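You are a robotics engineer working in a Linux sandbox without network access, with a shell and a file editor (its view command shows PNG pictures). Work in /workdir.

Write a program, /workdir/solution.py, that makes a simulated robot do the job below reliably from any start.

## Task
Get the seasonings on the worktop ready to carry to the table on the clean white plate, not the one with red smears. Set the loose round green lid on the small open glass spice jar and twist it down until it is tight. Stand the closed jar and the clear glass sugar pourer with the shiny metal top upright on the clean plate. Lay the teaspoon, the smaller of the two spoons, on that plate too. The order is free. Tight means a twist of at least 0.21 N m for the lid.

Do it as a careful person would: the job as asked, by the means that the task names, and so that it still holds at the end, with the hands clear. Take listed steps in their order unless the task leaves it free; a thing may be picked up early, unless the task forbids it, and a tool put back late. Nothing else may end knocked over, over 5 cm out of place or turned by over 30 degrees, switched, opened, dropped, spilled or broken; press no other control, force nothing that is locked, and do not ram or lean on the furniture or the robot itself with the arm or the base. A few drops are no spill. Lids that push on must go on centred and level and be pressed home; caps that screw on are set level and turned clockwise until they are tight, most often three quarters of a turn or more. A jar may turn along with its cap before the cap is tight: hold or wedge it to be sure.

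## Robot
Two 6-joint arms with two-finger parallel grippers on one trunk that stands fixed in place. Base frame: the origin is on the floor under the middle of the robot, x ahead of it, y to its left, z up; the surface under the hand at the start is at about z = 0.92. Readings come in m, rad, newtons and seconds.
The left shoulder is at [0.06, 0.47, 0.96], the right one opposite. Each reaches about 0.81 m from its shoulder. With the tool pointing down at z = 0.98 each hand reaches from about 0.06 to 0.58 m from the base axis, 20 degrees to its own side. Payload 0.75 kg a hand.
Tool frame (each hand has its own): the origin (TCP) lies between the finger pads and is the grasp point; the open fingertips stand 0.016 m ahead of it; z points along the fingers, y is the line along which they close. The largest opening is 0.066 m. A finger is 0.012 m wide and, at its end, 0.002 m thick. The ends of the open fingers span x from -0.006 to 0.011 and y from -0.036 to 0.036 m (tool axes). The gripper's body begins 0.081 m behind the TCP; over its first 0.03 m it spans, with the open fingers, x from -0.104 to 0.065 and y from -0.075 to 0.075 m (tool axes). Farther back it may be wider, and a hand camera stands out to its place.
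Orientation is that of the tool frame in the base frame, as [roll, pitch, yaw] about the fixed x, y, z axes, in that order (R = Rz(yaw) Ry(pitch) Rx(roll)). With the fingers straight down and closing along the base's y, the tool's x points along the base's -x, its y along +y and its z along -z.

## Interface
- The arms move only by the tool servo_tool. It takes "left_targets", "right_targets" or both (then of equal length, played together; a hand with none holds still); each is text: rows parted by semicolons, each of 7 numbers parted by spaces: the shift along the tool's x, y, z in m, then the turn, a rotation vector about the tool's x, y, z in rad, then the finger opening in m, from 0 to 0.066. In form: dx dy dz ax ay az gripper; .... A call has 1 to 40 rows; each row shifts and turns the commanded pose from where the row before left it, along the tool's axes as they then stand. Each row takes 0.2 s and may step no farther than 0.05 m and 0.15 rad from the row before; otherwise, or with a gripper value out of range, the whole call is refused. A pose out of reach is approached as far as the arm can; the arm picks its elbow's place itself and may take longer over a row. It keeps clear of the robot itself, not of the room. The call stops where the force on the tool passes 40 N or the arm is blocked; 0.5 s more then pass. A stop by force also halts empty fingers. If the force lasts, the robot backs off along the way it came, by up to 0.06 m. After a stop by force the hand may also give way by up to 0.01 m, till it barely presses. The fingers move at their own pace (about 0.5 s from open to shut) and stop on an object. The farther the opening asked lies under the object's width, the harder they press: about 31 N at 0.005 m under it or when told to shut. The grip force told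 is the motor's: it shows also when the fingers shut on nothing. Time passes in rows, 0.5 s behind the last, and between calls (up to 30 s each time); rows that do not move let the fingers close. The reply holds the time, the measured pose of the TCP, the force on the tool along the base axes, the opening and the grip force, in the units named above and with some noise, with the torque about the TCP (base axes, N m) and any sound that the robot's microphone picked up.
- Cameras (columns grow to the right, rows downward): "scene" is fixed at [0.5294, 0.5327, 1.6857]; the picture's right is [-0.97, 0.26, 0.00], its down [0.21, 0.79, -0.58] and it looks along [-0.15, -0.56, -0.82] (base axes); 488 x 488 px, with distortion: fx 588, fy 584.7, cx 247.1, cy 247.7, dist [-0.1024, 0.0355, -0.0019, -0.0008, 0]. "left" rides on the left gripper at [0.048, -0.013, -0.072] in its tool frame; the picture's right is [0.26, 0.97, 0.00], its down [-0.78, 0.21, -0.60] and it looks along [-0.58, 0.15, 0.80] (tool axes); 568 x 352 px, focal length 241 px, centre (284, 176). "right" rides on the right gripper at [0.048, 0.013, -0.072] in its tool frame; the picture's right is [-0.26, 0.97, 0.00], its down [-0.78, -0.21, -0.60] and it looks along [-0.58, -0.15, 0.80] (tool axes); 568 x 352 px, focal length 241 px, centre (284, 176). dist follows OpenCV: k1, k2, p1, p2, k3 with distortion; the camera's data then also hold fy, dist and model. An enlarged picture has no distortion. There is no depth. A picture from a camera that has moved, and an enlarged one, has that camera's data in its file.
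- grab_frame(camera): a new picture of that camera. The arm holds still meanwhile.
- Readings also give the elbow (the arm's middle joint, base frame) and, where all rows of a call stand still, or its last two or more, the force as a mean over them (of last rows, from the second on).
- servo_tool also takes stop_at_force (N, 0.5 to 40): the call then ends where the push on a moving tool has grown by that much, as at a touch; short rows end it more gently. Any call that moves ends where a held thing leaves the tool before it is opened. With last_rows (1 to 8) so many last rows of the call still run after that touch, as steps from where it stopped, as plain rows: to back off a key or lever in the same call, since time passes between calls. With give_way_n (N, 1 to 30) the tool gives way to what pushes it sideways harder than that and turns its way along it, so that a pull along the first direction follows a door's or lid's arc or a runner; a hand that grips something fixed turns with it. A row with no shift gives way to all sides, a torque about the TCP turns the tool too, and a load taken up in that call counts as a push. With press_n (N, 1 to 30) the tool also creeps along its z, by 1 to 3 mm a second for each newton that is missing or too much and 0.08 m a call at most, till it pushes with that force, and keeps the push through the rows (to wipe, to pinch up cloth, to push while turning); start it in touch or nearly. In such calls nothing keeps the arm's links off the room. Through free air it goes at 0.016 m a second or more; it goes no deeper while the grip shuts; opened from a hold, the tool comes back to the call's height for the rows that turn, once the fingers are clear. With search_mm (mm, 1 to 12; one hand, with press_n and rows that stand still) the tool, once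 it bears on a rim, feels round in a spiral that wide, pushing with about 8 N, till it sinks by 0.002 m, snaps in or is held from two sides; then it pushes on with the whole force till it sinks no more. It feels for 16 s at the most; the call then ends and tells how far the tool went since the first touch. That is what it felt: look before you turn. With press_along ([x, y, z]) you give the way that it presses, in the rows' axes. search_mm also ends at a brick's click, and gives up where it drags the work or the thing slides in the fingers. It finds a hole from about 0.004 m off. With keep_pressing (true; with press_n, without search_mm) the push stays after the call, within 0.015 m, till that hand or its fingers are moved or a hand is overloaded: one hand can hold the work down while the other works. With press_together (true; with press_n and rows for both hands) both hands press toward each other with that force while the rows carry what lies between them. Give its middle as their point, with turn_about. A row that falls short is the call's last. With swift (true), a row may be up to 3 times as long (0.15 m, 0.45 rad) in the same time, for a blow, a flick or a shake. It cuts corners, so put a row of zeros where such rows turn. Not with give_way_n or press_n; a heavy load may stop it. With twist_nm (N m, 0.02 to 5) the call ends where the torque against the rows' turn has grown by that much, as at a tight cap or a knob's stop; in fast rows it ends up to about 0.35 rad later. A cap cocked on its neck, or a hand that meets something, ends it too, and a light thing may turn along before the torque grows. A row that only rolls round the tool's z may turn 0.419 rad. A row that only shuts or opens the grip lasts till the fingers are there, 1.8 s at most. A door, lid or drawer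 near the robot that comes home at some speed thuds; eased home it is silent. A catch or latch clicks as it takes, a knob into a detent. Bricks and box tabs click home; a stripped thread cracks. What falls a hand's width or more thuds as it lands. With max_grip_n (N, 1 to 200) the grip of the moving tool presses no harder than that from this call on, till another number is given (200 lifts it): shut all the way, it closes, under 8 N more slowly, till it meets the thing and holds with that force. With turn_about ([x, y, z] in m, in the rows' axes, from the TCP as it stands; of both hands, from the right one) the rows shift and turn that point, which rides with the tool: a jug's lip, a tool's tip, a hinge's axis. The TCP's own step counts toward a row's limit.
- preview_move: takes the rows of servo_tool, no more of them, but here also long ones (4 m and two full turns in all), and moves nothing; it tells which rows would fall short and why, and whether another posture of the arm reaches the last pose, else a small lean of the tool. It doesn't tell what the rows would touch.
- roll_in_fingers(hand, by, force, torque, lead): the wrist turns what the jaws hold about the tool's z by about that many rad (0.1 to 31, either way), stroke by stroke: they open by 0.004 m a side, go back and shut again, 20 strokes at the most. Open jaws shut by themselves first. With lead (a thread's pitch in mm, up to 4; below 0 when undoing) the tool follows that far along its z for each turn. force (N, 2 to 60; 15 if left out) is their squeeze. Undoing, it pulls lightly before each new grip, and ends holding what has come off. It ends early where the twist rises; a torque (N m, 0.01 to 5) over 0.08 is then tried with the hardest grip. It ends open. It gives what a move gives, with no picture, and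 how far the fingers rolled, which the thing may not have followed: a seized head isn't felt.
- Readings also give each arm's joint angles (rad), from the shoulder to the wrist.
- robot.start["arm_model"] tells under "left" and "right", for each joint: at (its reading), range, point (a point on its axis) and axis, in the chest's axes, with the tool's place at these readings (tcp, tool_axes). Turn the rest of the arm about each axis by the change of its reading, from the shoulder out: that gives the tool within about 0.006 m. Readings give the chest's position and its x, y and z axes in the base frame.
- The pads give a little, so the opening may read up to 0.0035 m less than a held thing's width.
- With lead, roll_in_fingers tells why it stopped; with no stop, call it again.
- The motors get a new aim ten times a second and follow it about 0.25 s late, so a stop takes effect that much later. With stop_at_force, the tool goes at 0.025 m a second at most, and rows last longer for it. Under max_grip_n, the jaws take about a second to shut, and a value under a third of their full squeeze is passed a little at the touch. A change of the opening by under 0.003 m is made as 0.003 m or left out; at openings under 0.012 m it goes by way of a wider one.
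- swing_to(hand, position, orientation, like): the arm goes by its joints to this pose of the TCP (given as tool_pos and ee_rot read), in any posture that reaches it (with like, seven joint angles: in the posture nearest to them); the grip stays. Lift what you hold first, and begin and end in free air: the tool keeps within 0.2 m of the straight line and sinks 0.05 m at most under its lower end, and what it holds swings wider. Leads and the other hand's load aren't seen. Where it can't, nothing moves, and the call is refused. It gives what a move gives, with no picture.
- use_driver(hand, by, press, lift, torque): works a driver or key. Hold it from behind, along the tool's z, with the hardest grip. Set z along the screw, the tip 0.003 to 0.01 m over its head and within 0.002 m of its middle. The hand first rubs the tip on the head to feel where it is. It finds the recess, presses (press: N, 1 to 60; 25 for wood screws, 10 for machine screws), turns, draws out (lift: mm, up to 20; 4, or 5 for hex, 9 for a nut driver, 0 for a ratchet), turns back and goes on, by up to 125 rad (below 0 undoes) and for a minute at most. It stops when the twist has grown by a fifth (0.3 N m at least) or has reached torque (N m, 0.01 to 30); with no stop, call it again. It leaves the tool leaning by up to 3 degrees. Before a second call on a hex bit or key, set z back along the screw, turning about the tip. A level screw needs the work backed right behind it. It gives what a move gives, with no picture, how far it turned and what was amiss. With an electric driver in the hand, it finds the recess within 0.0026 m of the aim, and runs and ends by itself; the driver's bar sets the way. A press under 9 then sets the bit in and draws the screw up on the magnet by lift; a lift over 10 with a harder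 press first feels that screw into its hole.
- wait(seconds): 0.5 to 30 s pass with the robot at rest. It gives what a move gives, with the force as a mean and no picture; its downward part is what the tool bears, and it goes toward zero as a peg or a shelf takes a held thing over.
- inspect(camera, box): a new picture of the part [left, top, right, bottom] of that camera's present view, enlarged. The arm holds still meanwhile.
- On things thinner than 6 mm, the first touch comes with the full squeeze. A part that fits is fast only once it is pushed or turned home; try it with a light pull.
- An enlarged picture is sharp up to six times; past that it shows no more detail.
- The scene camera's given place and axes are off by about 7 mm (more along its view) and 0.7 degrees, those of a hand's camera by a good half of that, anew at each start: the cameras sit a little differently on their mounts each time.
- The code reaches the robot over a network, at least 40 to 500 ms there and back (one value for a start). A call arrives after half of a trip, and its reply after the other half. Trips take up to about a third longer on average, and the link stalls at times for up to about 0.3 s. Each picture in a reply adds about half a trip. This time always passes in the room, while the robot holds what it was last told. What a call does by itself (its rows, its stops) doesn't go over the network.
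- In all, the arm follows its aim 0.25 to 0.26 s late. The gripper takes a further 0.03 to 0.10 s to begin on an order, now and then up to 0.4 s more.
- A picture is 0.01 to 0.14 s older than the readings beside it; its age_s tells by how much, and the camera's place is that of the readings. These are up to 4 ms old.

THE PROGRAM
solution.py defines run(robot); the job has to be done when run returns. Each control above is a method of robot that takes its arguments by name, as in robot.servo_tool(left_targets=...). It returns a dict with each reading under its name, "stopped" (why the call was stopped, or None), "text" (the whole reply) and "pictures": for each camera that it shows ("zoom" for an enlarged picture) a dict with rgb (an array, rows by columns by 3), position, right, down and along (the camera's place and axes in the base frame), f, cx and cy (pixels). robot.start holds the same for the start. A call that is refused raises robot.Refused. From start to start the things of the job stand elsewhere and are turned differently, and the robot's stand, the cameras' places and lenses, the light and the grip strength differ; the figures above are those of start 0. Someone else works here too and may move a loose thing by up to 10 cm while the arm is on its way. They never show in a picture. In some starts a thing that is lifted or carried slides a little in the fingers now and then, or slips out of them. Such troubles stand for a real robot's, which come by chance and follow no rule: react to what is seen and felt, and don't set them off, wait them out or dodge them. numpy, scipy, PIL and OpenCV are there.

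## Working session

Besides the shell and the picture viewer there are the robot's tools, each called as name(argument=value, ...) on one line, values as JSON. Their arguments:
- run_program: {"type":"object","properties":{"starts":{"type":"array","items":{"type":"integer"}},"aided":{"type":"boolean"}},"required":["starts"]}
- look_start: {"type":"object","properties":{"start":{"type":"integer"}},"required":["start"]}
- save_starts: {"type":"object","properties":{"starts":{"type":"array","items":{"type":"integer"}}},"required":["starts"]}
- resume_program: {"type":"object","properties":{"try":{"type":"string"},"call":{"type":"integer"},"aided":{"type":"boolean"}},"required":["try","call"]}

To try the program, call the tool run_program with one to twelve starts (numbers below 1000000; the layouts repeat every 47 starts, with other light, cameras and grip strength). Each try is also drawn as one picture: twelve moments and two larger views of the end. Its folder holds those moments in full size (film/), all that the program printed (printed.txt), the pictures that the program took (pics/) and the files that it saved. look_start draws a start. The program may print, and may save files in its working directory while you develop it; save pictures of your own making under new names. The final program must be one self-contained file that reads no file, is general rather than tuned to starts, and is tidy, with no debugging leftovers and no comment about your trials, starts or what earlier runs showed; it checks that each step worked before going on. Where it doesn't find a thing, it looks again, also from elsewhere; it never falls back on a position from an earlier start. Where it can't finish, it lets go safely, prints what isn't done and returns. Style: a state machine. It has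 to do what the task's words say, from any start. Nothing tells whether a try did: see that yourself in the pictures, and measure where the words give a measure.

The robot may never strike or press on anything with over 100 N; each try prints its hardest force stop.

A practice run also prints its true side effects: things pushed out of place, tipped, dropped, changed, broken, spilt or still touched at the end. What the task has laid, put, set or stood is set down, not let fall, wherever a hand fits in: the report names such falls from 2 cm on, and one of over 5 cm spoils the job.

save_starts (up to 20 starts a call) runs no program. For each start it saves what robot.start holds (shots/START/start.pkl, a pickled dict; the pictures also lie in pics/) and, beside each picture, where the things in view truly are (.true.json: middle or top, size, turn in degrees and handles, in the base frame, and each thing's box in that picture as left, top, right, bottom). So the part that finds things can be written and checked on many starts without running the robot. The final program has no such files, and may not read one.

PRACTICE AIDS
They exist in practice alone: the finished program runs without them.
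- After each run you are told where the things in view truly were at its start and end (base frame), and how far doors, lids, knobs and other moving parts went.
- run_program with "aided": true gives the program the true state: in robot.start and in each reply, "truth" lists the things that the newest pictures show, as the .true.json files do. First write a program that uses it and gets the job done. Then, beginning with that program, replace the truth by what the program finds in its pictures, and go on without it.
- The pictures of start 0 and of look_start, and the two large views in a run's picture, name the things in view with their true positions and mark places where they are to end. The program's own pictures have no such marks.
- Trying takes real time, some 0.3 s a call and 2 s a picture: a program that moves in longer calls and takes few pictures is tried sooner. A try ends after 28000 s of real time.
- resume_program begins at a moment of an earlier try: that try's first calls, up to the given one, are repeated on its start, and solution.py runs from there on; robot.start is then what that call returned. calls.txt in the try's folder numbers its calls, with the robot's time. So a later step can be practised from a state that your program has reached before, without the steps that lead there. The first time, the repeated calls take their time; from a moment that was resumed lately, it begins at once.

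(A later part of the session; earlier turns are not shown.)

```bash
cd /workdir && cat src/c_cal.py src/d_find.py
```

```text
# ---------------------------------------------------------------- pictures

def blur(image, sigma):
    return cv2.GaussianBlur(image, (0, 0), sigma)


def sample(image, uv):
    """Bilinear values of an image at an array of pixel places; 0 outside."""
    flat = np.asarray(uv, np.float32).reshape(-1, 2)
    padded = np.zeros((-(-len(flat) // 1024) * 1024, 2), np.float32)
    padded[:len(flat)] = flat
    values = cv2.remap(image, padded.reshape(-1, 1024, 2), None, cv2.INTER_LINEAR)
    return values.reshape((-1,) + image.shape[2:])[:len(flat)].reshape(uv.shape[:-1] + image.shape[2:])


class Sheet:
    """A grid over the worktop: rows run along x, columns along y."""

    def __init__(self, step, x=(0.18, 0.82), y=(-0.56, 0.56)):
        self.step, self.origin = step, np.array([x[0], y[0]])
        self.shape = (round((x[1] - x[0]) / step), round((y[1] - y[0]) / step))

    def place(self, cells, height=0.0):
        xy = self.origin + self.step * np.asarray(cells, float)
        return np.concatenate([xy, np.full(xy.shape[:-1] + (1,), TABLE + height)], -1)

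    def points(self, height=0.0):
        return self.place(np.moveaxis(np.indices(self.shape), 0, -1), height)

    def cells(self, points):
        return (np.asarray(points)[..., :2] - self.origin) / self.step


def ramp(x, zero, one):
    return np.clip((x - zero) / (one - zero), 0, 1)


class View:
    """A picture, the place from which it was truly taken, and what its colours suggest."""

    def __init__(self, owner, picture, hidden=(), enlarged=False):
        self.owner, self.joints, self.rgb, self.enlarged = owner, owner.joints, np.asarray(picture["rgb"]), enlarged
        self.lens = np.array([[picture["f"], 0, picture["cx"]],
                              [0, picture.get("fy", picture["f"]), picture["cy"]], [0, 0, 1]])
        if picture.get("dist") is not None:
            self.rgb = cv2.undistort(self.rgb, self.lens, np.array(picture["dist"]))
        u, _, vt = np.linalg.svd(np.array([picture["right"], picture["down"], picture["along"]]).T)
        self.mount = np.linalg.inv(owner.tool_at(self.joints, 0 * owner.errors)) @ pose(picture["position"], u @ vt)
        self.slack = np.zeros(6)
        self.update()
        self.clear = np.ones(self.rgb.shape[:2], np.float32)
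        self.clear = self.without(hidden).clear
        self.read_colours()

    def in_tool(self, errors):
        return pose(self.mount[:3, 3] + errors[6:9], rot(errors[9:12]) @ self.mount[:3, :3])

    def model(self, errors):
        return self.owner.tool_at(self.joints, errors) @ self.in_tool(errors)

    def update(self):
        frame = self.model(self.owner.errors)
        self.eye, self.axes = frame[:3, 3] + self.slack[:3], rot(self.slack[3:]) @ frame[:3, :3]

    def box_round(self, points):
        """The part of the picture in which this view's camera now sees some points."""
        view = copy.copy(self)
        view.joints = self.owner.joints
        view.update()
        pixels, size = view.project(points), np.array(self.clear.shape[::-1])
        low = np.clip(pixels.min(0), 0, size - 80)
        return [int(v) for v in (*low, *np.clip(pixels.max(0), low + 80, size))]

    def without(self, bodies):
        """This view, less the parts of the picture that bodies with these corners cover."""
        view = copy.copy(self)
        view.clear = self.clear.copy()
        for corners in bodies:
            ahead = corners[(corners - self.eye) @ self.axes[:, 2] > 0.006]
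            if len(ahead):
                hull = cv2.convexHull(self.project(ahead).astype(np.int32))
                cv2.fillConvexPoly(view.clear, hull, 0)
                cv2.polylines(view.clear, [hull], True, 0, 7)
        return view

    def project(self, points):
        q = (np.asarray(points) - self.eye) @ (self.axes @ self.lens.T)
        return np.where(q[..., 2:] > 0.005, q[..., :2] / np.maximum(q[..., 2:], 0.005), -1000.0)

    def from_above(self, image, sheet, height=0.0):
        """The image as it falls on a level plane, on the sheet's grid."""
        plane = np.array([[0, sheet.step, sheet.origin[0]], [sheet.step, 0, sheet.origin[1]],
                          [0, 0, TABLE + height]])
        plane[:, 2] -= self.eye
        ahead = (np.arange(sheet.shape[0])[:, None] * (self.axes[:, 2] @ plane[:, 1])
                 + np.arange(sheet.shape[1]) * (self.axes[:, 2] @ plane[:, 0]) > -self.axes[:, 2] @ plane[:, 2])
        return ahead * cv2.warpPerspective(image, self.lens @ self.axes.T @ plane, sheet.shape[::-1],
                                           flags=cv2.INTER_LINEAR | cv2.WARP_INVERSE_MAP)

    def on_worktop(self):
        """The pixels that look at the middle of the worktop."""
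        rows, columns = np.indices(self.clear.shape)
        rays = np.dstack([columns, rows, np.ones_like(rows)]) @ (self.axes @ np.linalg.inv(self.lens)).T
        hits = self.eye[:2] + rays[..., :2] * (TABLE - self.eye[2]) / np.minimum(rays[..., 2:], -0.001)
        return (abs(hits - [0.5, 0]) < [0.22, 0.5]).all(2)

    def read_colours(self):
        """Rates each pixel from 0 to 1 for the colours of the job, with the wood as the colour standard."""
        red, light, blue = np.moveaxis(np.log(blur(self.rgb.astype(np.float32), 0.8) + 4), 2, 0)
        warm, green = red - blue, light - 0.67 * red - 0.33 * blue
        wood = (warm > 0.22) & (warm < 0.8) & (abs(green + 0.03) < 0.1) & (light > 4.3) & (self.clear > 0)
        wood &= self.on_worktop()
        if wood.mean() > 0.08:
            self.owner.wood = [float(np.median(x[wood])) for x in (warm, green, light)]
        warm, green, light = warm / self.owner.wood[0], green - self.owner.wood[1], light - self.owner.wood[2]
        plain = ramp(abs(green - 0.01), 0.15, 0.07)
        pale = plain * ramp(warm, 0.85, 0.25) * ramp(warm, -0.7, -0.4)
        white = pale * ramp(cv2.morphologyEx(light, cv2.MORPH_OPEN, np.ones((7, 7))), 0.1, 0.35)
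        olive = ramp(green, 0.07, 0.19) * ramp(green, 0.48, 0.38) * ramp(warm, 0.2, 0.5) * ramp(warm, 2.0, 1.5)
        self.colours = {
            "wood": plain * ramp(warm, 0.5, 0.75) * ramp(warm, 1.9, 1.5) * ramp(light, -0.9, -0.6),
            "white": white, "pale": pale, "grey": pale - white, "olive": olive,
            "jar": np.minimum(olive + pale * ramp(light, -0.15, 0.1), 1),
            "blue": ramp(warm, -0.3, -0.7),
            "green": ramp(green, 0.12, 0.5) * ramp(warm, -0.9, -0.6) * ramp(warm, 0.9, 0.6)}


# ---------------------------------------------------------------- self-calibration

GRAIN = Sheet(0.001)
SLACK_SPREAD = np.array([0.0002] * 3 + [0.0006] * 3)
# From coarse to fine: the grain's scales (mm), how far to search across and along it (mm), the matches' noise.
GRAIN_STAGES = [((2, 8), (36, 64), 0.003), ((2, 8), (10, 30), 0.001), ((1, 4), (4, 12), 0.0005), ((1, 4), (3, 8), 0.0003)]
FINGER_OUTLINE = np.array([[0.0164, -0.004], [0.0098, 0.016], [-0.0008, 0.016], [-0.004, -0.004]])


def grain(view, fine, coarse):
    """The wood's grain between two scales (mm) as seen from above, and where it shows."""
    shown = view.from_above(view.colours["wood"] * view.clear, GRAIN) > 0.5
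    near = np.zeros(GRAIN.shape, np.uint8)
    drop = view.eye[2] - TABLE
    cv2.circle(near, GRAIN.cells(view.eye).astype(int)[::-1].tolist(), int(min(2.5 * drop, 0.002 * view.lens[0, 0]) / GRAIN.step), 1, -1)
    mask = cv2.erode(near & shown, np.ones((7, 7), np.uint8)).astype(np.float32)
    grey = np.log(view.from_above(view.rgb[..., 1:].sum(2).astype(np.float32), GRAIN) + 10) * mask
    band = blur(grey, fine) / (blur(mask, fine) + 1e-4) - blur(grey, coarse) / (blur(mask, coarse) + 1e-4)
    band *= mask
    size = (6 * coarse + 1,) * 2
    return band / np.sqrt(cv2.blur(band * band, size) / (cv2.blur(mask, size) + 1e-4) + 1e-5), mask


def match_grain(first, second, reach, half=24):
    """Cells of one grain picture, their places in another, and how well those are fixed along y."""
    (a, mask_a), (b, mask_b) = first, second
    shared = cv2.blur(mask_a * mask_b, (2 * half, 2 * half))
    ri, rj = half + reach[0], half + reach[1]
    found = []
    for i, j in np.argwhere(shared[ri:-ri:28, rj:-rj:28] > 0.6) * 28 + (ri, rj):
        r = cv2.matchTemplate(b[i - ri:i + ri, j - rj:j + rj], a[i - half:i + half, j - half:j + half],
                              cv2.TM_CCOEFF_NORMED)
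        m, n = np.unravel_index(r.argmax(), r.shape)
        if r[m, n] < 0.55 or m in (0, len(r) - 1):
            continue
        bend_x = 2 * r[m, n] - r[m - 1, n] - r[m + 1, n] + 1e-9
        bend_y, dn = 0.0, 0.0
        if 2 <= n < r.shape[1] - 2:
            bend_y = (2 * r[m, n] - r[m, n - 2] - r[m, n + 2]) / 4 + 1e-9
            dn = (r[m, n + 2] - r[m, n - 2]) / (8 * bend_y)
        dm = (r[m + 1, n] - r[m - 1, n]) / (2 * bend_x)
        found.append((i, j, i + m + dm - reach[0], j + n + dn - reach[1], min(bend_y / bend_x, 1) ** 0.5))
    return np.array(found).reshape(-1, 5)


def hit_table(view, rays):
    """Where rays of a camera meet the worktop, and how that changes with the camera's pose."""
    d = rays @ view.axes.T
    d *= (TABLE - view.eye[2]) / d[:, 2:]
    by_shift = np.eye(3)[:2] - (d[:, :2] / d[:, 2:])[:, :, None] * UP
    return (view.eye + d)[:, :2], np.concatenate([by_shift, np.cross(d[:, None], by_shift)], 2)


def finger_pixels(view, mount, corners, opening):
    """Pixels of points (tool x, z) on the inner faces of the two fingers."""
    points = np.array([[[x, s * opening / 2, z] for x, z in corners] for s in (-1, 1)])
    q = (points - mount[..., None, None, :3, 3]) @ (mount[..., None, :3, :3] @ view.lens.T)
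    return q[..., :2] / q[..., 2:]


def find_fingertips(views):
    """Pixels of the open fingertips, which stand still in a hand's pictures while all else moves."""
    view = views[0]
    light = np.mean([np.minimum(v.rgb.max(2), 130) for v in views], 0).astype(np.float32)
    light = blur(light, 0.8)
    best = view.mount
    for step, gap in ((0.0016, 3.0), (0.0005, 1.5), (0.00015, 1.2)):
        mounts = np.array([shifted(best, step * np.array(s)) for s in itertools.product(range(-7, 8), repeat=3)])
        corners = finger_pixels(view, mounts, FINGER_OUTLINE, OPEN)
        edges = np.diff(corners, axis=2)
        normals = edges[..., ::-1] * np.array([[[1, -1]], [[-1, 1]]]) / np.linalg.norm(edges, axis=-1, keepdims=True)
        along = corners[:, :, :-1] + edges * np.linspace(0.1, 0.9, 9).reshape(-1, 1, 1, 1, 1)
        contrast = sample(light, along + gap * normals) - sample(light, along - gap * normals)
        best = mounts[contrast.sum((0, 2, 3)).argmax()]
    return finger_pixels(view, best, FINGER_OUTLINE[1:3], OPEN).mean(1)


def adjust(views, pairs, tips, noise):
    """One robust least-squares step on the arms' joint and camera errors; gives the share of good matches."""
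    owners = list(dict.fromkeys(view.owner for view in views))
    size = len(ERROR_SPREAD)
    own = {owner: slice(size * k, size * (k + 1)) for k, owner in enumerate(owners)}
    start = size * len(owners)
    state = np.concatenate([owner.errors for owner in owners] + [view.slack for view in views])
    weight = np.concatenate([owner.spread for owner in owners] + [SLACK_SPREAD] * len(views)) ** -2
    normal, gradient = np.diag(weight), -weight * state
    chains = np.zeros((len(views), 6, len(state)))
    for i, view in enumerate(views):
        chains[i, :, own[view.owner]] = jacobian(view.model, view.owner.errors)
        chains[i, :, start + 6 * i:start + 6 * i + 6] = np.eye(6)
    good = []
    for (i, j), (rays_i, rays_j, firm) in pairs.items():
        (a, by_i), (b, by_j) = hit_table(views[i], rays_i), hit_table(views[j], rays_j)
        w = np.c_[np.ones(len(firm)), firm] / noise
        good += list(abs(a - b)[:, 0] < 3 * noise)
        w /= np.sqrt(1 + ((a - b) * w) ** 2)
        rows = (by_i * w[..., None]).reshape(-1, 6) @ chains[i] - (by_j * w[..., None]).reshape(-1, 6) @ chains[j]
        normal += rows.T @ rows
        gradient -= rows.T @ ((a - b) * w).ravel()
    for arm in tips:
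        view = next(v for v in views if v.owner is arm)
        miss = np.array([(finger_pixels(view, view.in_tool(arm.errors + e), FINGER_OUTLINE[1:3], OPEN).mean(1)
                          - tips[arm]).ravel() for e in np.r_[np.zeros((1, size)), 1e-5 * np.eye(size)]]) / 0.7
        rows = (miss[1:] - miss[0]).T / 1e-5
        normal[own[arm], own[arm]] += rows.T @ rows
        gradient[own[arm]] -= rows.T @ miss[0]
    state += np.linalg.solve(normal, gradient)
    for owner in owners:
        owner.errors = state[own[owner]]
    for view, slack in zip(views, state[start:].reshape(-1, 6)):
        view.slack = slack
        view.update()
    return np.mean(good) if good else 0.0


def align(views, tips, stages):
    """Finds the errors of joints and camera mounts that make the wood's grain agree in the views."""
    share = 0.0
    for scales, reach, noise in stages:
        layers = [grain(view, *scales) for view in views]
        pairs = {}
        for i, j in itertools.combinations(range(len(views)), 2):
            found = match_grain(layers[i], layers[j], reach)
            if len(found) > 3:
                pairs[i, j] = ((GRAIN.place(found[:, :2]) - views[i].eye) @ views[i].axes,
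                               (GRAIN.place(found[:, 2:4]) - views[j].eye) @ views[j].axes, found[:, 4])
        for _ in range(8):
            share = adjust(views, pairs, tips, noise)
    return share


def calibrate(views, arms):
    """Calibrates each arm by itself, then all cameras together; tells whether the outcome is believable."""
    tips = {}
    for arm in arms:
        own = [view for view in views if view.owner is arm and not view.enlarged]
        tips[arm] = find_fingertips(own)
        align(own, {arm: tips[arm]}, GRAIN_STAGES[:3])
    for view in views:
        view.update()
    share = align(views, tips, GRAIN_STAGES)
    return share > 0.8 and all(max(abs(arm.errors / arm.spread)) < 4.5 for arm in arms)


# ---------------------------------------------------------------- finding the things

# Round things as parts: colour, radius, lowest and highest point, weight in the score.
ROUND_PARTS = {
    "plate": [("white", 0.1, 0.02, 0.02, 1.0)],
    "lid": [("green", 0.0193, 0.0, 0.018, 1.0)],
    "jar": [("jar", 0.0205, 0.002, 0.073, 0.5), ("olive", 0.0195, 0.057, 0.073, 0.7)],
    "closed jar": [("green", 0.0193, 0.087, 0.105, 0.7), ("olive", 0.0195, 0.057, 0.073, 0.5)],
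    "pourer": [("grey", 0.031, 0.003, 0.032, 0.8), ("pale", 0.028, 0.092, 0.102, 0.3)],
}
# The teaspoon from the end of its handle to the tip of its bowl: place along it, half width, height.
SPOON = np.array([[-0.065, 0.0045, 0.002], [-0.053, 0.0045, 0.0025], [-0.04, 0.004, 0.004], [-0.027, 0.0037, 0.006],
                  [-0.014, 0.0032, 0.009], [-0.001, 0.0026, 0.0115], [0.012, 0.002, 0.013], [0.028, 0.008, 0.01],
                  [0.037, 0.013, 0.009], [0.047, 0.0145, 0.009], [0.057, 0.013, 0.009], [0.066, 0.008, 0.009]])
# A colour that each thing shows, whichever way it is seen, at a height over its middle.
CUES = {"plate": ("white", 0.01), "lid": ("green", 0.009), "jar": ("olive", 0.062), "pourer": ("grey", 0.018),
        "closed jar": ("green", 0.096), "spoon": ("grey", 0.009)}
SURE = {"plate": 0.4, "lid": 0.4, "jar": 0.3, "pourer": 0.3, "spoon": 0.25}
SEARCH = Sheet(0.004, y=(-0.5, 0.5))


def round_outline(radius, low, high, places, eye, gap):
    """Points just inside and just outside the outline of upright cylinders, as an eye sees them."""
    offset = eye[:2] - places[:, :2]
    limit = np.arccos(np.minimum(radius / np.linalg.norm(offset, axis=1, keepdims=True), 1))
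    count, levels = (15, 0) if high == low else (7, 2 if high - low < radius else 4)
    arc = np.linspace(-0.9, 0.9, count)
    front, back = arc * limit, np.pi + arc * (np.pi - limit)
    angles = np.c_[front if eye[2] > low else back, back if eye[2] > high else front, np.tile([-1, 1], levels) * limit]
    angles += np.arctan2(offset[:, 1:], offset[:, :1])
    heights = np.r_[[low] * count, [high] * count, np.repeat(np.linspace(low, high, levels + 2)[1:-1], 2)]
    lift = np.r_[[-0.6] * count, [0.6] * count, [0] * 2 * levels] * (high > low)
    return [np.stack([places[:, :1] + (radius + g) * np.cos(angles), places[:, 1:2] + (radius + g) * np.sin(angles),
                      np.broadcast_to(heights + g * lift, angles.shape)], -1) for g in (-gap, gap)]


def spoon_outline(places, gap):
    sides = []
    for g in (-gap, gap):
        half = np.maximum(SPOON[:, 1] + g, 0)
        along = np.r_[SPOON[:, 0], SPOON[:, 0], -0.069 - g, -0.069 - g, 0.07 + g, 0.07 + g]
        across = np.r_[half, -half, 0.001, -0.001, 0.001, -0.001]
        heights = np.r_[SPOON[:, 2], SPOON[:, 2], 0.002, 0.002, 0.009, 0.009]
        c, s = np.cos(places[:, 2:]), np.sin(places[:, 2:])
        sides.append(np.stack([places[:, :1] + c * along - s * across, places[:, 1:2] + s * along + c * across,
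                               np.broadcast_to(heights, (len(places), len(heights)))], -1))
    return sides


def match(name, places, views, gap, floor=0.0):
    """How well a thing's outline fits the pictures at each place (x, y, turn), and how much of it they show."""
    total, seen = np.zeros(len(places)), np.zeros(len(places))
    for view in views:
        if name == "spoon":
            parts = [("grey", 1.0, spoon_outline(places, gap))]
        else:
            parts = [(colour, weight, round_outline(radius, low, high, places, view.eye - (TABLE + floor) * UP, gap))
                     for colour, radius, low, high, weight in ROUND_PARTS[name]]
        distance = np.linalg.norm(view.eye - np.c_[places[:, :2], [TABLE + floor] * len(places)], axis=1)
        near = np.minimum(0.001 * view.lens[0, 0] / distance, 1.7) ** 2
        for colour, weight, outline in parts:
            inner, outer = (view.project(points + (TABLE + floor) * UP) for points in outline)
            shown = sample(view.clear, inner) * sample(view.clear, outer)
            step = sample(view.colours[colour], inner) - sample(view.colours[colour], outer)
            total += near * weight * (shown * step).mean(1)
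            seen += near * weight * shown.mean(1)
    return total / (seen + 0.1), seen


def refine(name, place, views, floor=0.0):
    turns = (-1, 0, 1) if name == "spoon" else (0,)
    moves = np.array(list(itertools.product((-1, 0, 1), (-1, 0, 1), turns))) * [1, 1, 20]
    for step, gap in ((0.003, 0.005), (0.0015, 0.003), (0.0007, 0.002), (0.0003, 0.0015)):
        for _ in range(5):
            best = moves[match(name, place + step * moves, views, gap, floor)[0].argmax()]
            place = place + step * best
            if not best.any():
                break
    return place


def find(name, views, near=None, within=0.0, floor=0.0):
    """The place (x, y, turn) where the pictures show a thing best, and its score."""
    colour, height = CUES[name]
    seen = sum(v.from_above(v.clear, SEARCH, floor + height) for v in views)
    cue = sum(v.from_above(v.colours[colour] * v.clear, SEARCH, floor + height) for v in views) / (seen + 0.2)
    if name == "plate":
        cue = cv2.blur(cue * np.minimum(seen, 1), (31, 31)) / (cv2.blur(np.minimum(seen, 1), (31, 31)) + 0.1)
    places = SEARCH.place(np.argwhere(cue > 0.4)) * [1, 1, 0]
    if name == "spoon":
        # The cue marks the bowl; try the handle all round it.
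        bowls = (cv2.blur(cue, (3, 3)) > 0.4) & (cv2.blur(cue, (15, 15)) < 0.4)
        turns = np.arange(0, 2 * np.pi, 0.09)
        places = (SEARCH.place(np.argwhere(bowls))[:, None] * [1, 1, 0]
                  + np.c_[-0.047 * np.cos(turns), -0.047 * np.sin(turns), turns]).reshape(-1, 3)
    if near is not None:
        places = places[np.linalg.norm(places[:, :2] - near[:2], axis=1) < within]
    found = []
    scores = match(name, places, views, 0.006, floor)[0] if len(places) else np.zeros(0)
    while len(found) < 3 and len(places):
        place = refine(name, places[scores.argmax()], views, floor)
        found.append((match(name, place[None], views, 0.004, floor)[0][0], place))
        others = np.linalg.norm(places[:, :2] - places[scores.argmax(), :2], axis=1) > 0.025
        places, scores = places[others], scores[others]
    found.sort(key=lambda f: -f[0])
    return found


def fit_lid(place, views, floors):
    """The score, place and height of the lid's lower edge that suit the pictures best, for a lid near a place."""
    places = place + 0.001 * np.array(list(itertools.product(range(-6, 7), range(-6, 7), [0])))
    unlikely = (np.linalg.norm(places - place, axis=1) / 0.015) ** 2
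    scores = np.array([match("lid", places, views, 0.002, floor)[0] - unlikely for floor in floors])
    i, j = np.unravel_index(scores.argmax(), scores.shape)
    return scores[i, j], places[j], floors[i]
```

```bash
cd /workdir && cat src/e_plan.py
```

```text
# ---------------------------------------------------------------- the scene

# Round things as stacks of cylinders: radius, top.
BODIES = {"plate": [(0.1, 0.02)], "lid": [(0.0193, 0.018)], "jar": [(0.0215, 0.083), (0.0193, 0.104)],
          "pourer": [(0.034, 0.1), (0.024, 0.117), (0.0135, 0.135)]}
LOW_THINGS = ("plate", "lid", "spoon")
PLATE_PROFILE = ([0.054, 0.1, 0.101], [0.007, 0.02, 0.0])
# Clutter counts as tall, but for the shallow blue dish.
CLUTTER_TOPS = np.array([0.1, 0.036])
LID_SEAT = 0.089


def cylinders(name, frame):
    """A thing with its foot in this pose, as upright cylinders: x, y, radius, top."""
    if name == "spoon":
        along = apply(frame, SPOON[:, :1] * [1, 0, 0])
        return np.c_[along[:, :2], SPOON[:, 1] + 0.002, along[:, 2] + SPOON[:, 2] + 0.002]
    return np.array([[*frame[:2, 3], radius, frame[2, 3] + top] for radius, top in BODIES[name]])


def skin(name, frame):
    """Points all round a thing, from its foot to its top."""
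    ring = np.array([heading(a) for a in np.linspace(0, 2 * np.pi, 4 if name == "spoon" else 16, endpoint=False)])
    return np.concatenate([[x, y, z] + radius * ring for x, y, radius, top in cylinders(name, frame)
                           for z in (frame[2, 3], top)])


class Scene:
    """Where the things of the job are, and what else stands on the worktop."""

    def __init__(self):
        self.places, self.capped = {}, False
        self.edge = 0.25
        self.crowding = np.zeros(SEARCH.shape + (2,), np.float32)

    def chart(self, views):
        """Takes whatever isn't bare wood, nor a thing of the job, for clutter."""
        views = [view.without([skin(name, self.frame(name)) for name in self.places]) for view in views]
        seen = sum(v.from_above(v.clear, SEARCH) for v in views)
        wood = sum(v.from_above(v.clear * v.colours["wood"], SEARCH) for v in views)
        rows = wood.sum(1) / (seen.sum(1) + 1)
        front = max(range(8, 50), key=lambda i: rows[i:i + 6].min() - rows[i - 3:i].min())
        self.edge = SEARCH.place([front, 0])[0]
        taken = (wood < 0.7 * seen) & (seen > 1.5)
        taken[:front + 3] = False
        for x, y, radius, _ in self.solids():
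            taken &= np.linalg.norm(SEARCH.points()[..., :2] - [x, y], axis=2) > radius + 0.015
        taken = ndimage.binary_opening(taken, np.ones((3, 3)))
        blue = sum(v.from_above(v.clear * v.colours["blue"], SEARCH, 0.022) for v in views) > 0.4 * seen + 0.5
        blue = ndimage.binary_closing(ndimage.binary_opening(blue, np.ones((2, 2))), np.ones((13, 13)))
        shallow = ndimage.distance_transform_edt(~blue) < 4.5
        tall = ndimage.binary_opening(taken & ~shallow, np.ones((3, 3)))
        for k, cells in enumerate((tall, taken)):
            self.crowding[..., k] = np.maximum(0.2 - SEARCH.step * (ndimage.distance_transform_edt(~cells) - 1), 0)

    def looks(self, name):
        return "closed jar" if name == "jar" and self.capped else name

    def off_plate_centre(self, place):
        return np.linalg.norm(place[..., :2] - self.places["plate"][:2], axis=-1)

    def on_plate(self, name):
        """Whether a thing rests well within the plate's rim."""
        if name not in self.places or "plate" not in self.places:
            return False
        parts = cylinders(name, self.frame(name))
        return (self.off_plate_centre(parts) + parts[:, 2]).max() < (0.102 if name == "spoon" else 0.075)

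    def shift(self, name, place):
        """Notes a thing's new place; the plate takes along what is on it."""
        if name == "plate":
            for other in list(filter(self.on_plate, self.places)):
                self.places[other] = self.places[other] + place - self.places["plate"]
        self.places[name] = place

    def floor(self, name, place):
        """How high over the worktop a thing's foot rests at a place."""
        if name == "plate" or "plate" not in self.places:
            return 0.0
        if name == "spoon":
            feet = self.off_plate_centre(place + np.outer([-0.065, 0.047], heading(place[2])))
        else:
            feet = abs(self.off_plate_centre(place) + np.array([-1, 1]) * BODIES[name][0][0])
        return np.interp(feet, *PLATE_PROFILE).mean()

    def frame(self, name, place=None):
        place = self.places[name] if place is None else place
        return pose([place[0], place[1], TABLE + self.floor(name, place)], rot_z(place[2]))

    def solids(self, skip=()):
        return np.concatenate([cylinders(name, self.frame(name)) for name in self.places if name not in skip]
                              + [[[0, 0, 0, 0]]])

    def gap(self, points, solids):
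        """The least distance from points to these cylinders or to the clutter."""
        points = points.reshape(-1, 3)
        points = points[points[:, 2] < TABLE + 0.2]
        if not len(points):
            return 0.1
        side = np.c_[np.hypot(points[:, :1] - solids[:, 0], points[:, 1:2] - solids[:, 1]) - solids[:, 2],
                     0.2 - sample(self.crowding, SEARCH.cells(points)[:, ::-1])]
        over = points[:, 2:] - np.r_[solids[:, 3], TABLE + CLUTTER_TOPS]
        return np.hypot(np.maximum(side, 0), np.maximum(over, 0)).min()


# ---------------------------------------------------------------- planning

def box_points(spans):
    axes = [np.linspace(low, high, int((high - low) / 0.022) + 2) for low, high in spans]
    return np.array(list(itertools.product(*axes)))


HAND_POINTS = np.concatenate([box_points(box) for box in HAND_BOXES])


def finger_points(opening):
    return np.array([[x, side * (opening / 2 + y), 0.016 - back] for back in np.linspace(0, 0.08, 8) for side in (-1, 1)
                     for x in (-0.001 - 0.16 * back, 0.01 + 0.33 * back) for y in (0, 0.002 + 0.42 * back)])


def hold(point, pad, pitch, tilt=0.0, turn=0.0):
    """The tool's pose, in a thing's own axes, that brings a point between the pads to a point of the thing."""
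    axes = rot([tilt, 0, 0]) @ tool_axes(turn, pitch)
    return pose(np.array(point) - axes @ pad, axes)


# The ways to hold each thing, with a cost for the less safe ones.
HOLDS = {
    "spoon": [(hold([-0.003, 0, 0.0105 + 0.03 * tilt ** 2], [0.0045, 0, 0.009], pitch, tilt, turn), pitch + 35 * tilt ** 2)
              for pitch in (0, 0.25, 0.5, 0.7) for tilt in (0, -0.15, 0.15, -0.3, 0.3) for turn in (0, np.pi)],
    "lid": [(hold([0, 0, 0.011], [0.0045, 0, 0.007], pitch), pitch) for pitch in (0, 0.25, 0.5, 0.65)],
    "jar": [(hold([0, 0, height], [0.0045, 0, 0.004], pitch), abs(pitch - 0.75))
            for height, pitch in ((0.07, 0.25), (0.064, 0.5), (0.06, 0.75), (0.06, 0.9), (0.06, 1.05))],
    "pourer": [(hold([0, 0, 0.1245 + min(0.012 / np.cos(pitch), 0.0075 / np.sin(pitch))], [0.0045, 0, 0.004], pitch),
                abs(pitch - 0.8)) for pitch in (0.5, 0.65, 0.8, 0.95, 1.1)],
}
CAP_HOLD = hold([0, 0, 0.005], [0, 0, 0.016], 0.0)
STEADY_HOLD = hold([0, 0, 0.068], [0.0045, 0, 0.006], 1.5)
OPENINGS = {"spoon": 0.026, "lid": 0.054, "jar": OPEN, "pourer": 0.056}
LIFT = 0.016
TOO_COSTLY = 25.0
RELAY_REACH = {"spoon": 0.56, "jar": 0.66, "pourer": 0.66}


def risk(gap):
    return np.exp((0.01 - gap) / 0.005) if gap > 0.002 else np.inf


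def strain(arm, tool):
    """A cost for poses near the end of an arm's reach or with its forearm rolled far."""
    q = arm.solve(tool, 0.02)
    return np.inf if q is None else 0.25 * q[3] ** 2 + 0.02 * q[5] ** 2 + np.exp((JOINT_LOW[2] - q[2]) / 0.15)


def above(arm, tool):
    """A pose over this one, and nearer to the shoulder if need be, with all of the hand higher than the things."""
    lowest = apply(tool, np.r_[HAND_POINTS, finger_points(OPEN)])[:, 2].min()
    for back in np.arange(0, 0.25, 0.02):
        high = shifted(tool, max(TABLE + 0.17 - lowest, 0) * UP - back * heading(arm.azimuth(tool[:3, 3])))
        if arm.solve(high, 0.04) is not None:
            return high
    return None


def stand_off(tool):
    """The pose from which the hand has its last look at a thing, and to which it first withdraws."""
    return shifted(tool, 0.015 * UP - 0.045 * tool[:3, 2])


def between(a, b, count):
    step = difference(b, a)
    return [pose(a[:3, 3] + s * step[:3], rot(s * step[3:]) @ a[:3, :3]) for s in np.linspace(0, 1, count)]


class Move:
    """A plan to carry a thing: the arm, its hold, the two places, and the tool's poses on the way."""

    def __init__(self, cost, name=None, arm=None, grasp=None, start=None, goal=None, way=None):
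        self.cost, self.name, self.arm, self.grasp = cost, name, arm, grasp
        self.start, self.goal, self.way = start, goal, way


class Planner:
    """Picks grasps and ways that keep a hand, and what it carries, clear of all else."""

    def __init__(self, scene, name):
        self.scene, self.name = scene, name
        self.others, self.tall = scene.solids([name]), scene.solids((name,) + LOW_THINGS)
        self.low = scene.solids([name, "jar", "pourer"])
        self.loose = scene.solids([name, "plate"])
        self.fingers = finger_points(OPENINGS[name])

    def hand_gap(self, tools, on_plate=False):
        body = np.array([apply(tool, HAND_POINTS) for tool in tools])
        fingers = np.array([apply(tool, self.fingers) for tool in tools])
        return min(self.scene.gap(body, self.others), body[..., 2].min() - TABLE + 0.005,
                   self.scene.gap(fingers, self.loose if on_plate else self.others))

    def reach_cost(self, arm, place, grasp, bound=np.inf):
        """The cost of bringing the open hand down to a thing at a place, or up from it."""
        frame = self.scene.frame(self.name, place)
        tool = frame @ grasp
        cost = max(strain(arm, tool), strain(arm, shifted(tool, LIFT * UP)))
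        if cost < bound:
            near = stand_off(tool)
            high = above(arm, near)
            if high is None or arm.solve(near) is None:
                return np.inf
            tools = between(tool, near, 4)[:-1] + between(near, high, 5)
            cost += risk(self.hand_gap(tools, frame[2, 3] > TABLE))
        return cost

    def turned(self, arm, place, grasp):
        """A place with each turn that is worth trying: round things can be taken from any side."""
        if self.name == "spoon":
            return [place]
        wide = 2.0 if grasp[2, 2] < -0.99 else 1.0
        return [np.r_[place[:2], arm.azimuth(place) + turn] for turn in wide * np.linspace(-1, 1, 9)]

    def best_reaches(self, arm, goals, grasp, count):
        """The cheapest few of (cost, place) for reaching the goals with a grasp."""
        best = []
        for place, extra in sorted(goals, key=lambda goal: goal[1]):
            bound = best[-1][0] if len(best) == count else TOO_COSTLY
            if extra > bound:
                break
            options = [(extra + self.reach_cost(arm, p, grasp, bound - extra), p) for p in self.turned(arm, place, grasp)]
            best = sorted(best + [min(options, key=lambda o: o[0])], key=lambda o: o[0])[:count]
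        return [option for option in best if option[0] < TOO_COSTLY]

    def carry(self, arm, start, goal, grasp, bend):
        """A low way, bent sideways by `bend`, for carrying the thing: its cost and the tool's poses."""
        line = goal[:2] - start[:2]
        length = np.linalg.norm(line) + 1e-6
        lean = np.arctan2(-grasp[1, 0], -grasp[0, 0])
        turns = [wrap(p[2] + lean - arm.azimuth(p)) for p in (start, goal)]
        shares = np.linspace(0, 1, int(max(length / 0.015, abs(turns[1] - turns[0]) / 0.2)) + 2)
        route = (start[:2] + np.outer(shares, line)
                 + np.outer(bend * np.sin(np.pi * shares), [-line[1], line[0]]) / length)
        frames = [pose([*xy, TABLE], rot_z(arm.azimuth(xy) + turn - lean))
                  for xy, turn in zip(route, np.interp(shares, [0, 1], turns))]
        skins = np.array([skin(self.name, frame) for frame in frames])
        over = np.hypot(skins[..., :1] - self.low[:, 0], skins[..., 1:2] - self.low[:, 1]).min(1) < self.low[:, 2] + 0.012
        ground = np.where(over, self.low[:, 3] - TABLE, 0).max(1)
        heights = LIFT + (ground - 0.6 * np.linalg.norm(route[:, None] - route, axis=2)).max(1)
        heights = np.maximum(heights, 0.03 * (self.name in LOW_THINGS))
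        way = [shifted(frame, height * UP) @ grasp for frame, height in zip(frames, heights)]
        cost = max(strain(arm, tool) for tool in way) + length + 4 * abs(bend)
        cost += 30 * max(self.scene.edge + 0.03 - route[:, 0].min(), 0)
        if cost < np.inf:
            cost += risk(min(self.hand_gap(way), self.scene.gap(skins + heights[:, None, None] * UP, self.tall)))
        return cost, way

    def deliver(self, arm, start, grasp, ends, cost=0.0, bound=TOO_COSTLY):
        """The best move of a thing that is held at `start` to one of the ends (cost, place)."""
        best = Move(bound)
        for put_cost, goal in ends:
            for bend in (0, 0.03, -0.03, 0.06, -0.06, 0.1, -0.1, 0.15, -0.15):
                if cost + put_cost + 4 * abs(bend) < best.cost:
                    carry_cost, way = self.carry(arm, start, goal, grasp, bend)
                    if cost + put_cost + carry_cost < best.cost:
                        best = Move(cost + put_cost + carry_cost, self.name, arm, grasp, start, goal, way)
        return best

    def picks(self, arms, holds):
        """All that can take the thing where it is, as (cost, arm, number of the hold, place), the cheapest first."""
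        picks = [(extra + self.reach_cost(arm, place, grasp), arm, k, place)
                 for arm in arms for k, (grasp, extra) in enumerate(holds)
                 for place in self.turned(arm, self.scene.places[self.name], grasp)]
        return sorted((pick for pick in picks if pick[0] < TOO_COSTLY), key=lambda pick: pick[0])

    def move(self, arms, goals, bound=TOO_COSTLY):
        """The best move of the thing to one of the goals (place, cost); its arm is None if there is none."""
        best, ends, holds = Move(bound), {}, HOLDS[self.name]
        least = min([extra for _, extra in goals], default=np.inf)
        for cost, arm, k, place in self.picks(arms, holds)[:30]:
            if cost + least < best.cost:
                if (arm, k) not in ends:
                    ends[arm, k] = self.best_reaches(arm, goals, holds[k][0], 3)
                move = self.deliver(arm, place, holds[k][0], ends[arm, k], cost, best.cost)
                best = move if move.arm else best
        return best


def plate_goals(scene, name):
    """Places on the plate for a thing, with costs, that leave room for those still to come."""
    centre = scene.places["plate"] * [1, 1, 0]
    if name == "spoon":
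        # Its bowl points to the jar's side, as the jar is the slimmer neighbour.
        return [(centre + 0.047 * heading(np.pi + side) + (side + turn) * UP, abs(side - 0.2) + 0.6 * (turn < 0))
                for side in np.linspace(-0.8, 1.0, 10) for turn in (np.pi / 2, -np.pi / 2)]
    spots = {}
    for thing in ("jar", "pourer"):
        radius = BODIES[thing][0][0]
        places = np.array([centre + (reach - radius) * heading(a) for reach in (0.05, 0.055, 0.06, 0.065)
                           for a in np.linspace(0, 2 * np.pi, 24, endpoint=False)])
        solids = scene.solids(["plate", "jar", "pourer"] if name == "jar" else ["plate", "pourer"])
        gaps = (np.linalg.norm(places[:, None, :2] - solids[:, :2], axis=2) - solids[:, 2]).min(1) - radius
        slope = np.maximum(scene.off_plate_centre(places) + radius - PLATE_PROFILE[0][0], 0) / radius
        spots[thing] = places, np.array([risk(gap + 0.002) for gap in gaps]) + 6 * slope ** 2
    places, costs = spots[name]
    if name == "jar":
        others, other_costs = spots["pourer"]
        gaps = np.linalg.norm(places[:, None] - others, axis=2) - BODIES["jar"][0][0] - BODIES["pourer"][0][0]
        other_costs = other_costs + 25 * np.linalg.norm(others[:, :2] - scene.places["pourer"][:2], axis=1)
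        costs = costs + (np.vectorize(risk, otypes=[float])(gaps) + other_costs - other_costs.min()).min(1)
    return [(place, cost) for place, cost in zip(places, costs) if cost < costs.min() + 2]


def free_spots(scene, name):
    """Places on the bare worktop for a thing, with a cost for near neighbours and for the worktop's edge."""
    spots, solids = [], scene.solids([name])
    for x, y in itertools.product(scene.edge + np.arange(0.05, 0.28, 0.025), np.arange(-0.35, 0.16, 0.025)):
        place = np.array([x, y, 0.0])
        radius = 0.07 if name == "spoon" else BODIES[name][0][0]
        gap = scene.gap(place + TABLE * UP, solids) - radius
        if gap > 0.015:
            spots.append((place, 0.02 / gap + 0.04 / (x - scene.edge)))
    return spots


def steady_cost(scene, left, place):
    """The cost of the left hand's level hold on the jar at a place, and the tool's pose for it."""
    tool = scene.frame("jar", np.r_[place[:2], left.azimuth(place)]) @ STEADY_HOLD
    if strain(left, tool) == np.inf:
        return np.inf, tool
    near = stand_off(tool)
    tools = between(tool, near, 3) + between(near, shifted(near, 0.15 * UP), 6)
    points = np.array([apply(t, np.r_[HAND_POINTS, finger_points(OPEN)]) for t in tools])
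    return strain(left, tool) + risk(scene.gap(points, scene.solids(["jar"]))), tool


def work_cost(scene, left, right, place):
    """How well a place suits the jar while the left hand steadies it and the right one screws the lid on."""
    top = pose([place[0], place[1], TABLE + LID_SEAT], rot_z(right.azimuth(place))) @ CAP_HOLD
    cost = strain(right, shifted(top, 0.03 * UP))
    if cost < np.inf:
        solids = scene.solids(["jar"])
        sweep = np.array([apply(top @ pose(axes=rot_z(a)), finger_points(OPEN)) for a in np.linspace(0, np.pi, 7)])
        cost += risk(scene.gap(sweep, solids) - 0.005) + steady_cost(scene, left, place)[0]
        to_lid = (scene.places["lid"] - place) * [1, 1, 0]
        cost += risk(np.linalg.norm(to_lid) - 0.07) + risk(0.03 + to_lid @ heading(left.azimuth(place)))
        cost += strain(left, scene.frame("jar", np.r_[place[:2], left.azimuth(place)]) @ HOLDS["jar"][3][0])
    return cost + 0.04 / max(place[0] - scene.edge, 0.001)


def relay_spots(scene, left, name):
    """Free places from which the left hand can take a thing easily."""
    spots = []
    for place, cost in free_spots(scene, name):
        far = left.reach(place) - RELAY_REACH[name]
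        turns = left.azimuth(place) + np.arange(8) * np.pi / 4 if name == "spoon" else [0.0]
        spots += [(place + turn * UP, cost + np.exp(far / 0.05) + (name == "spoon") * abs(np.sin(turn - turns[0])))
                  for turn in turns if far < 0.02]
    return spots


def spots_apart(scene, name, neighbour):
    """Free places for a thing that are clearly farther from its neighbour."""
    def distance(place):
        return np.linalg.norm((place - scene.places[neighbour])[:2])
    return [(place, cost + 0.2 / distance(place)) for place, cost in free_spots(scene, name)
            if distance(place) > distance(scene.places[name]) + 0.06]


def lid_spots(scene, right):
    """Free places to the right of the jar where the right hand can take the lid from straight above."""
    return [(place, cost + 5 * abs(right.reach(place) - 0.42)) for place, cost in free_spots(scene, "lid")
            if right.reach(place) < 0.52 and place[1] < min(scene.places["jar"][1] - 0.1, -0.2)]
```

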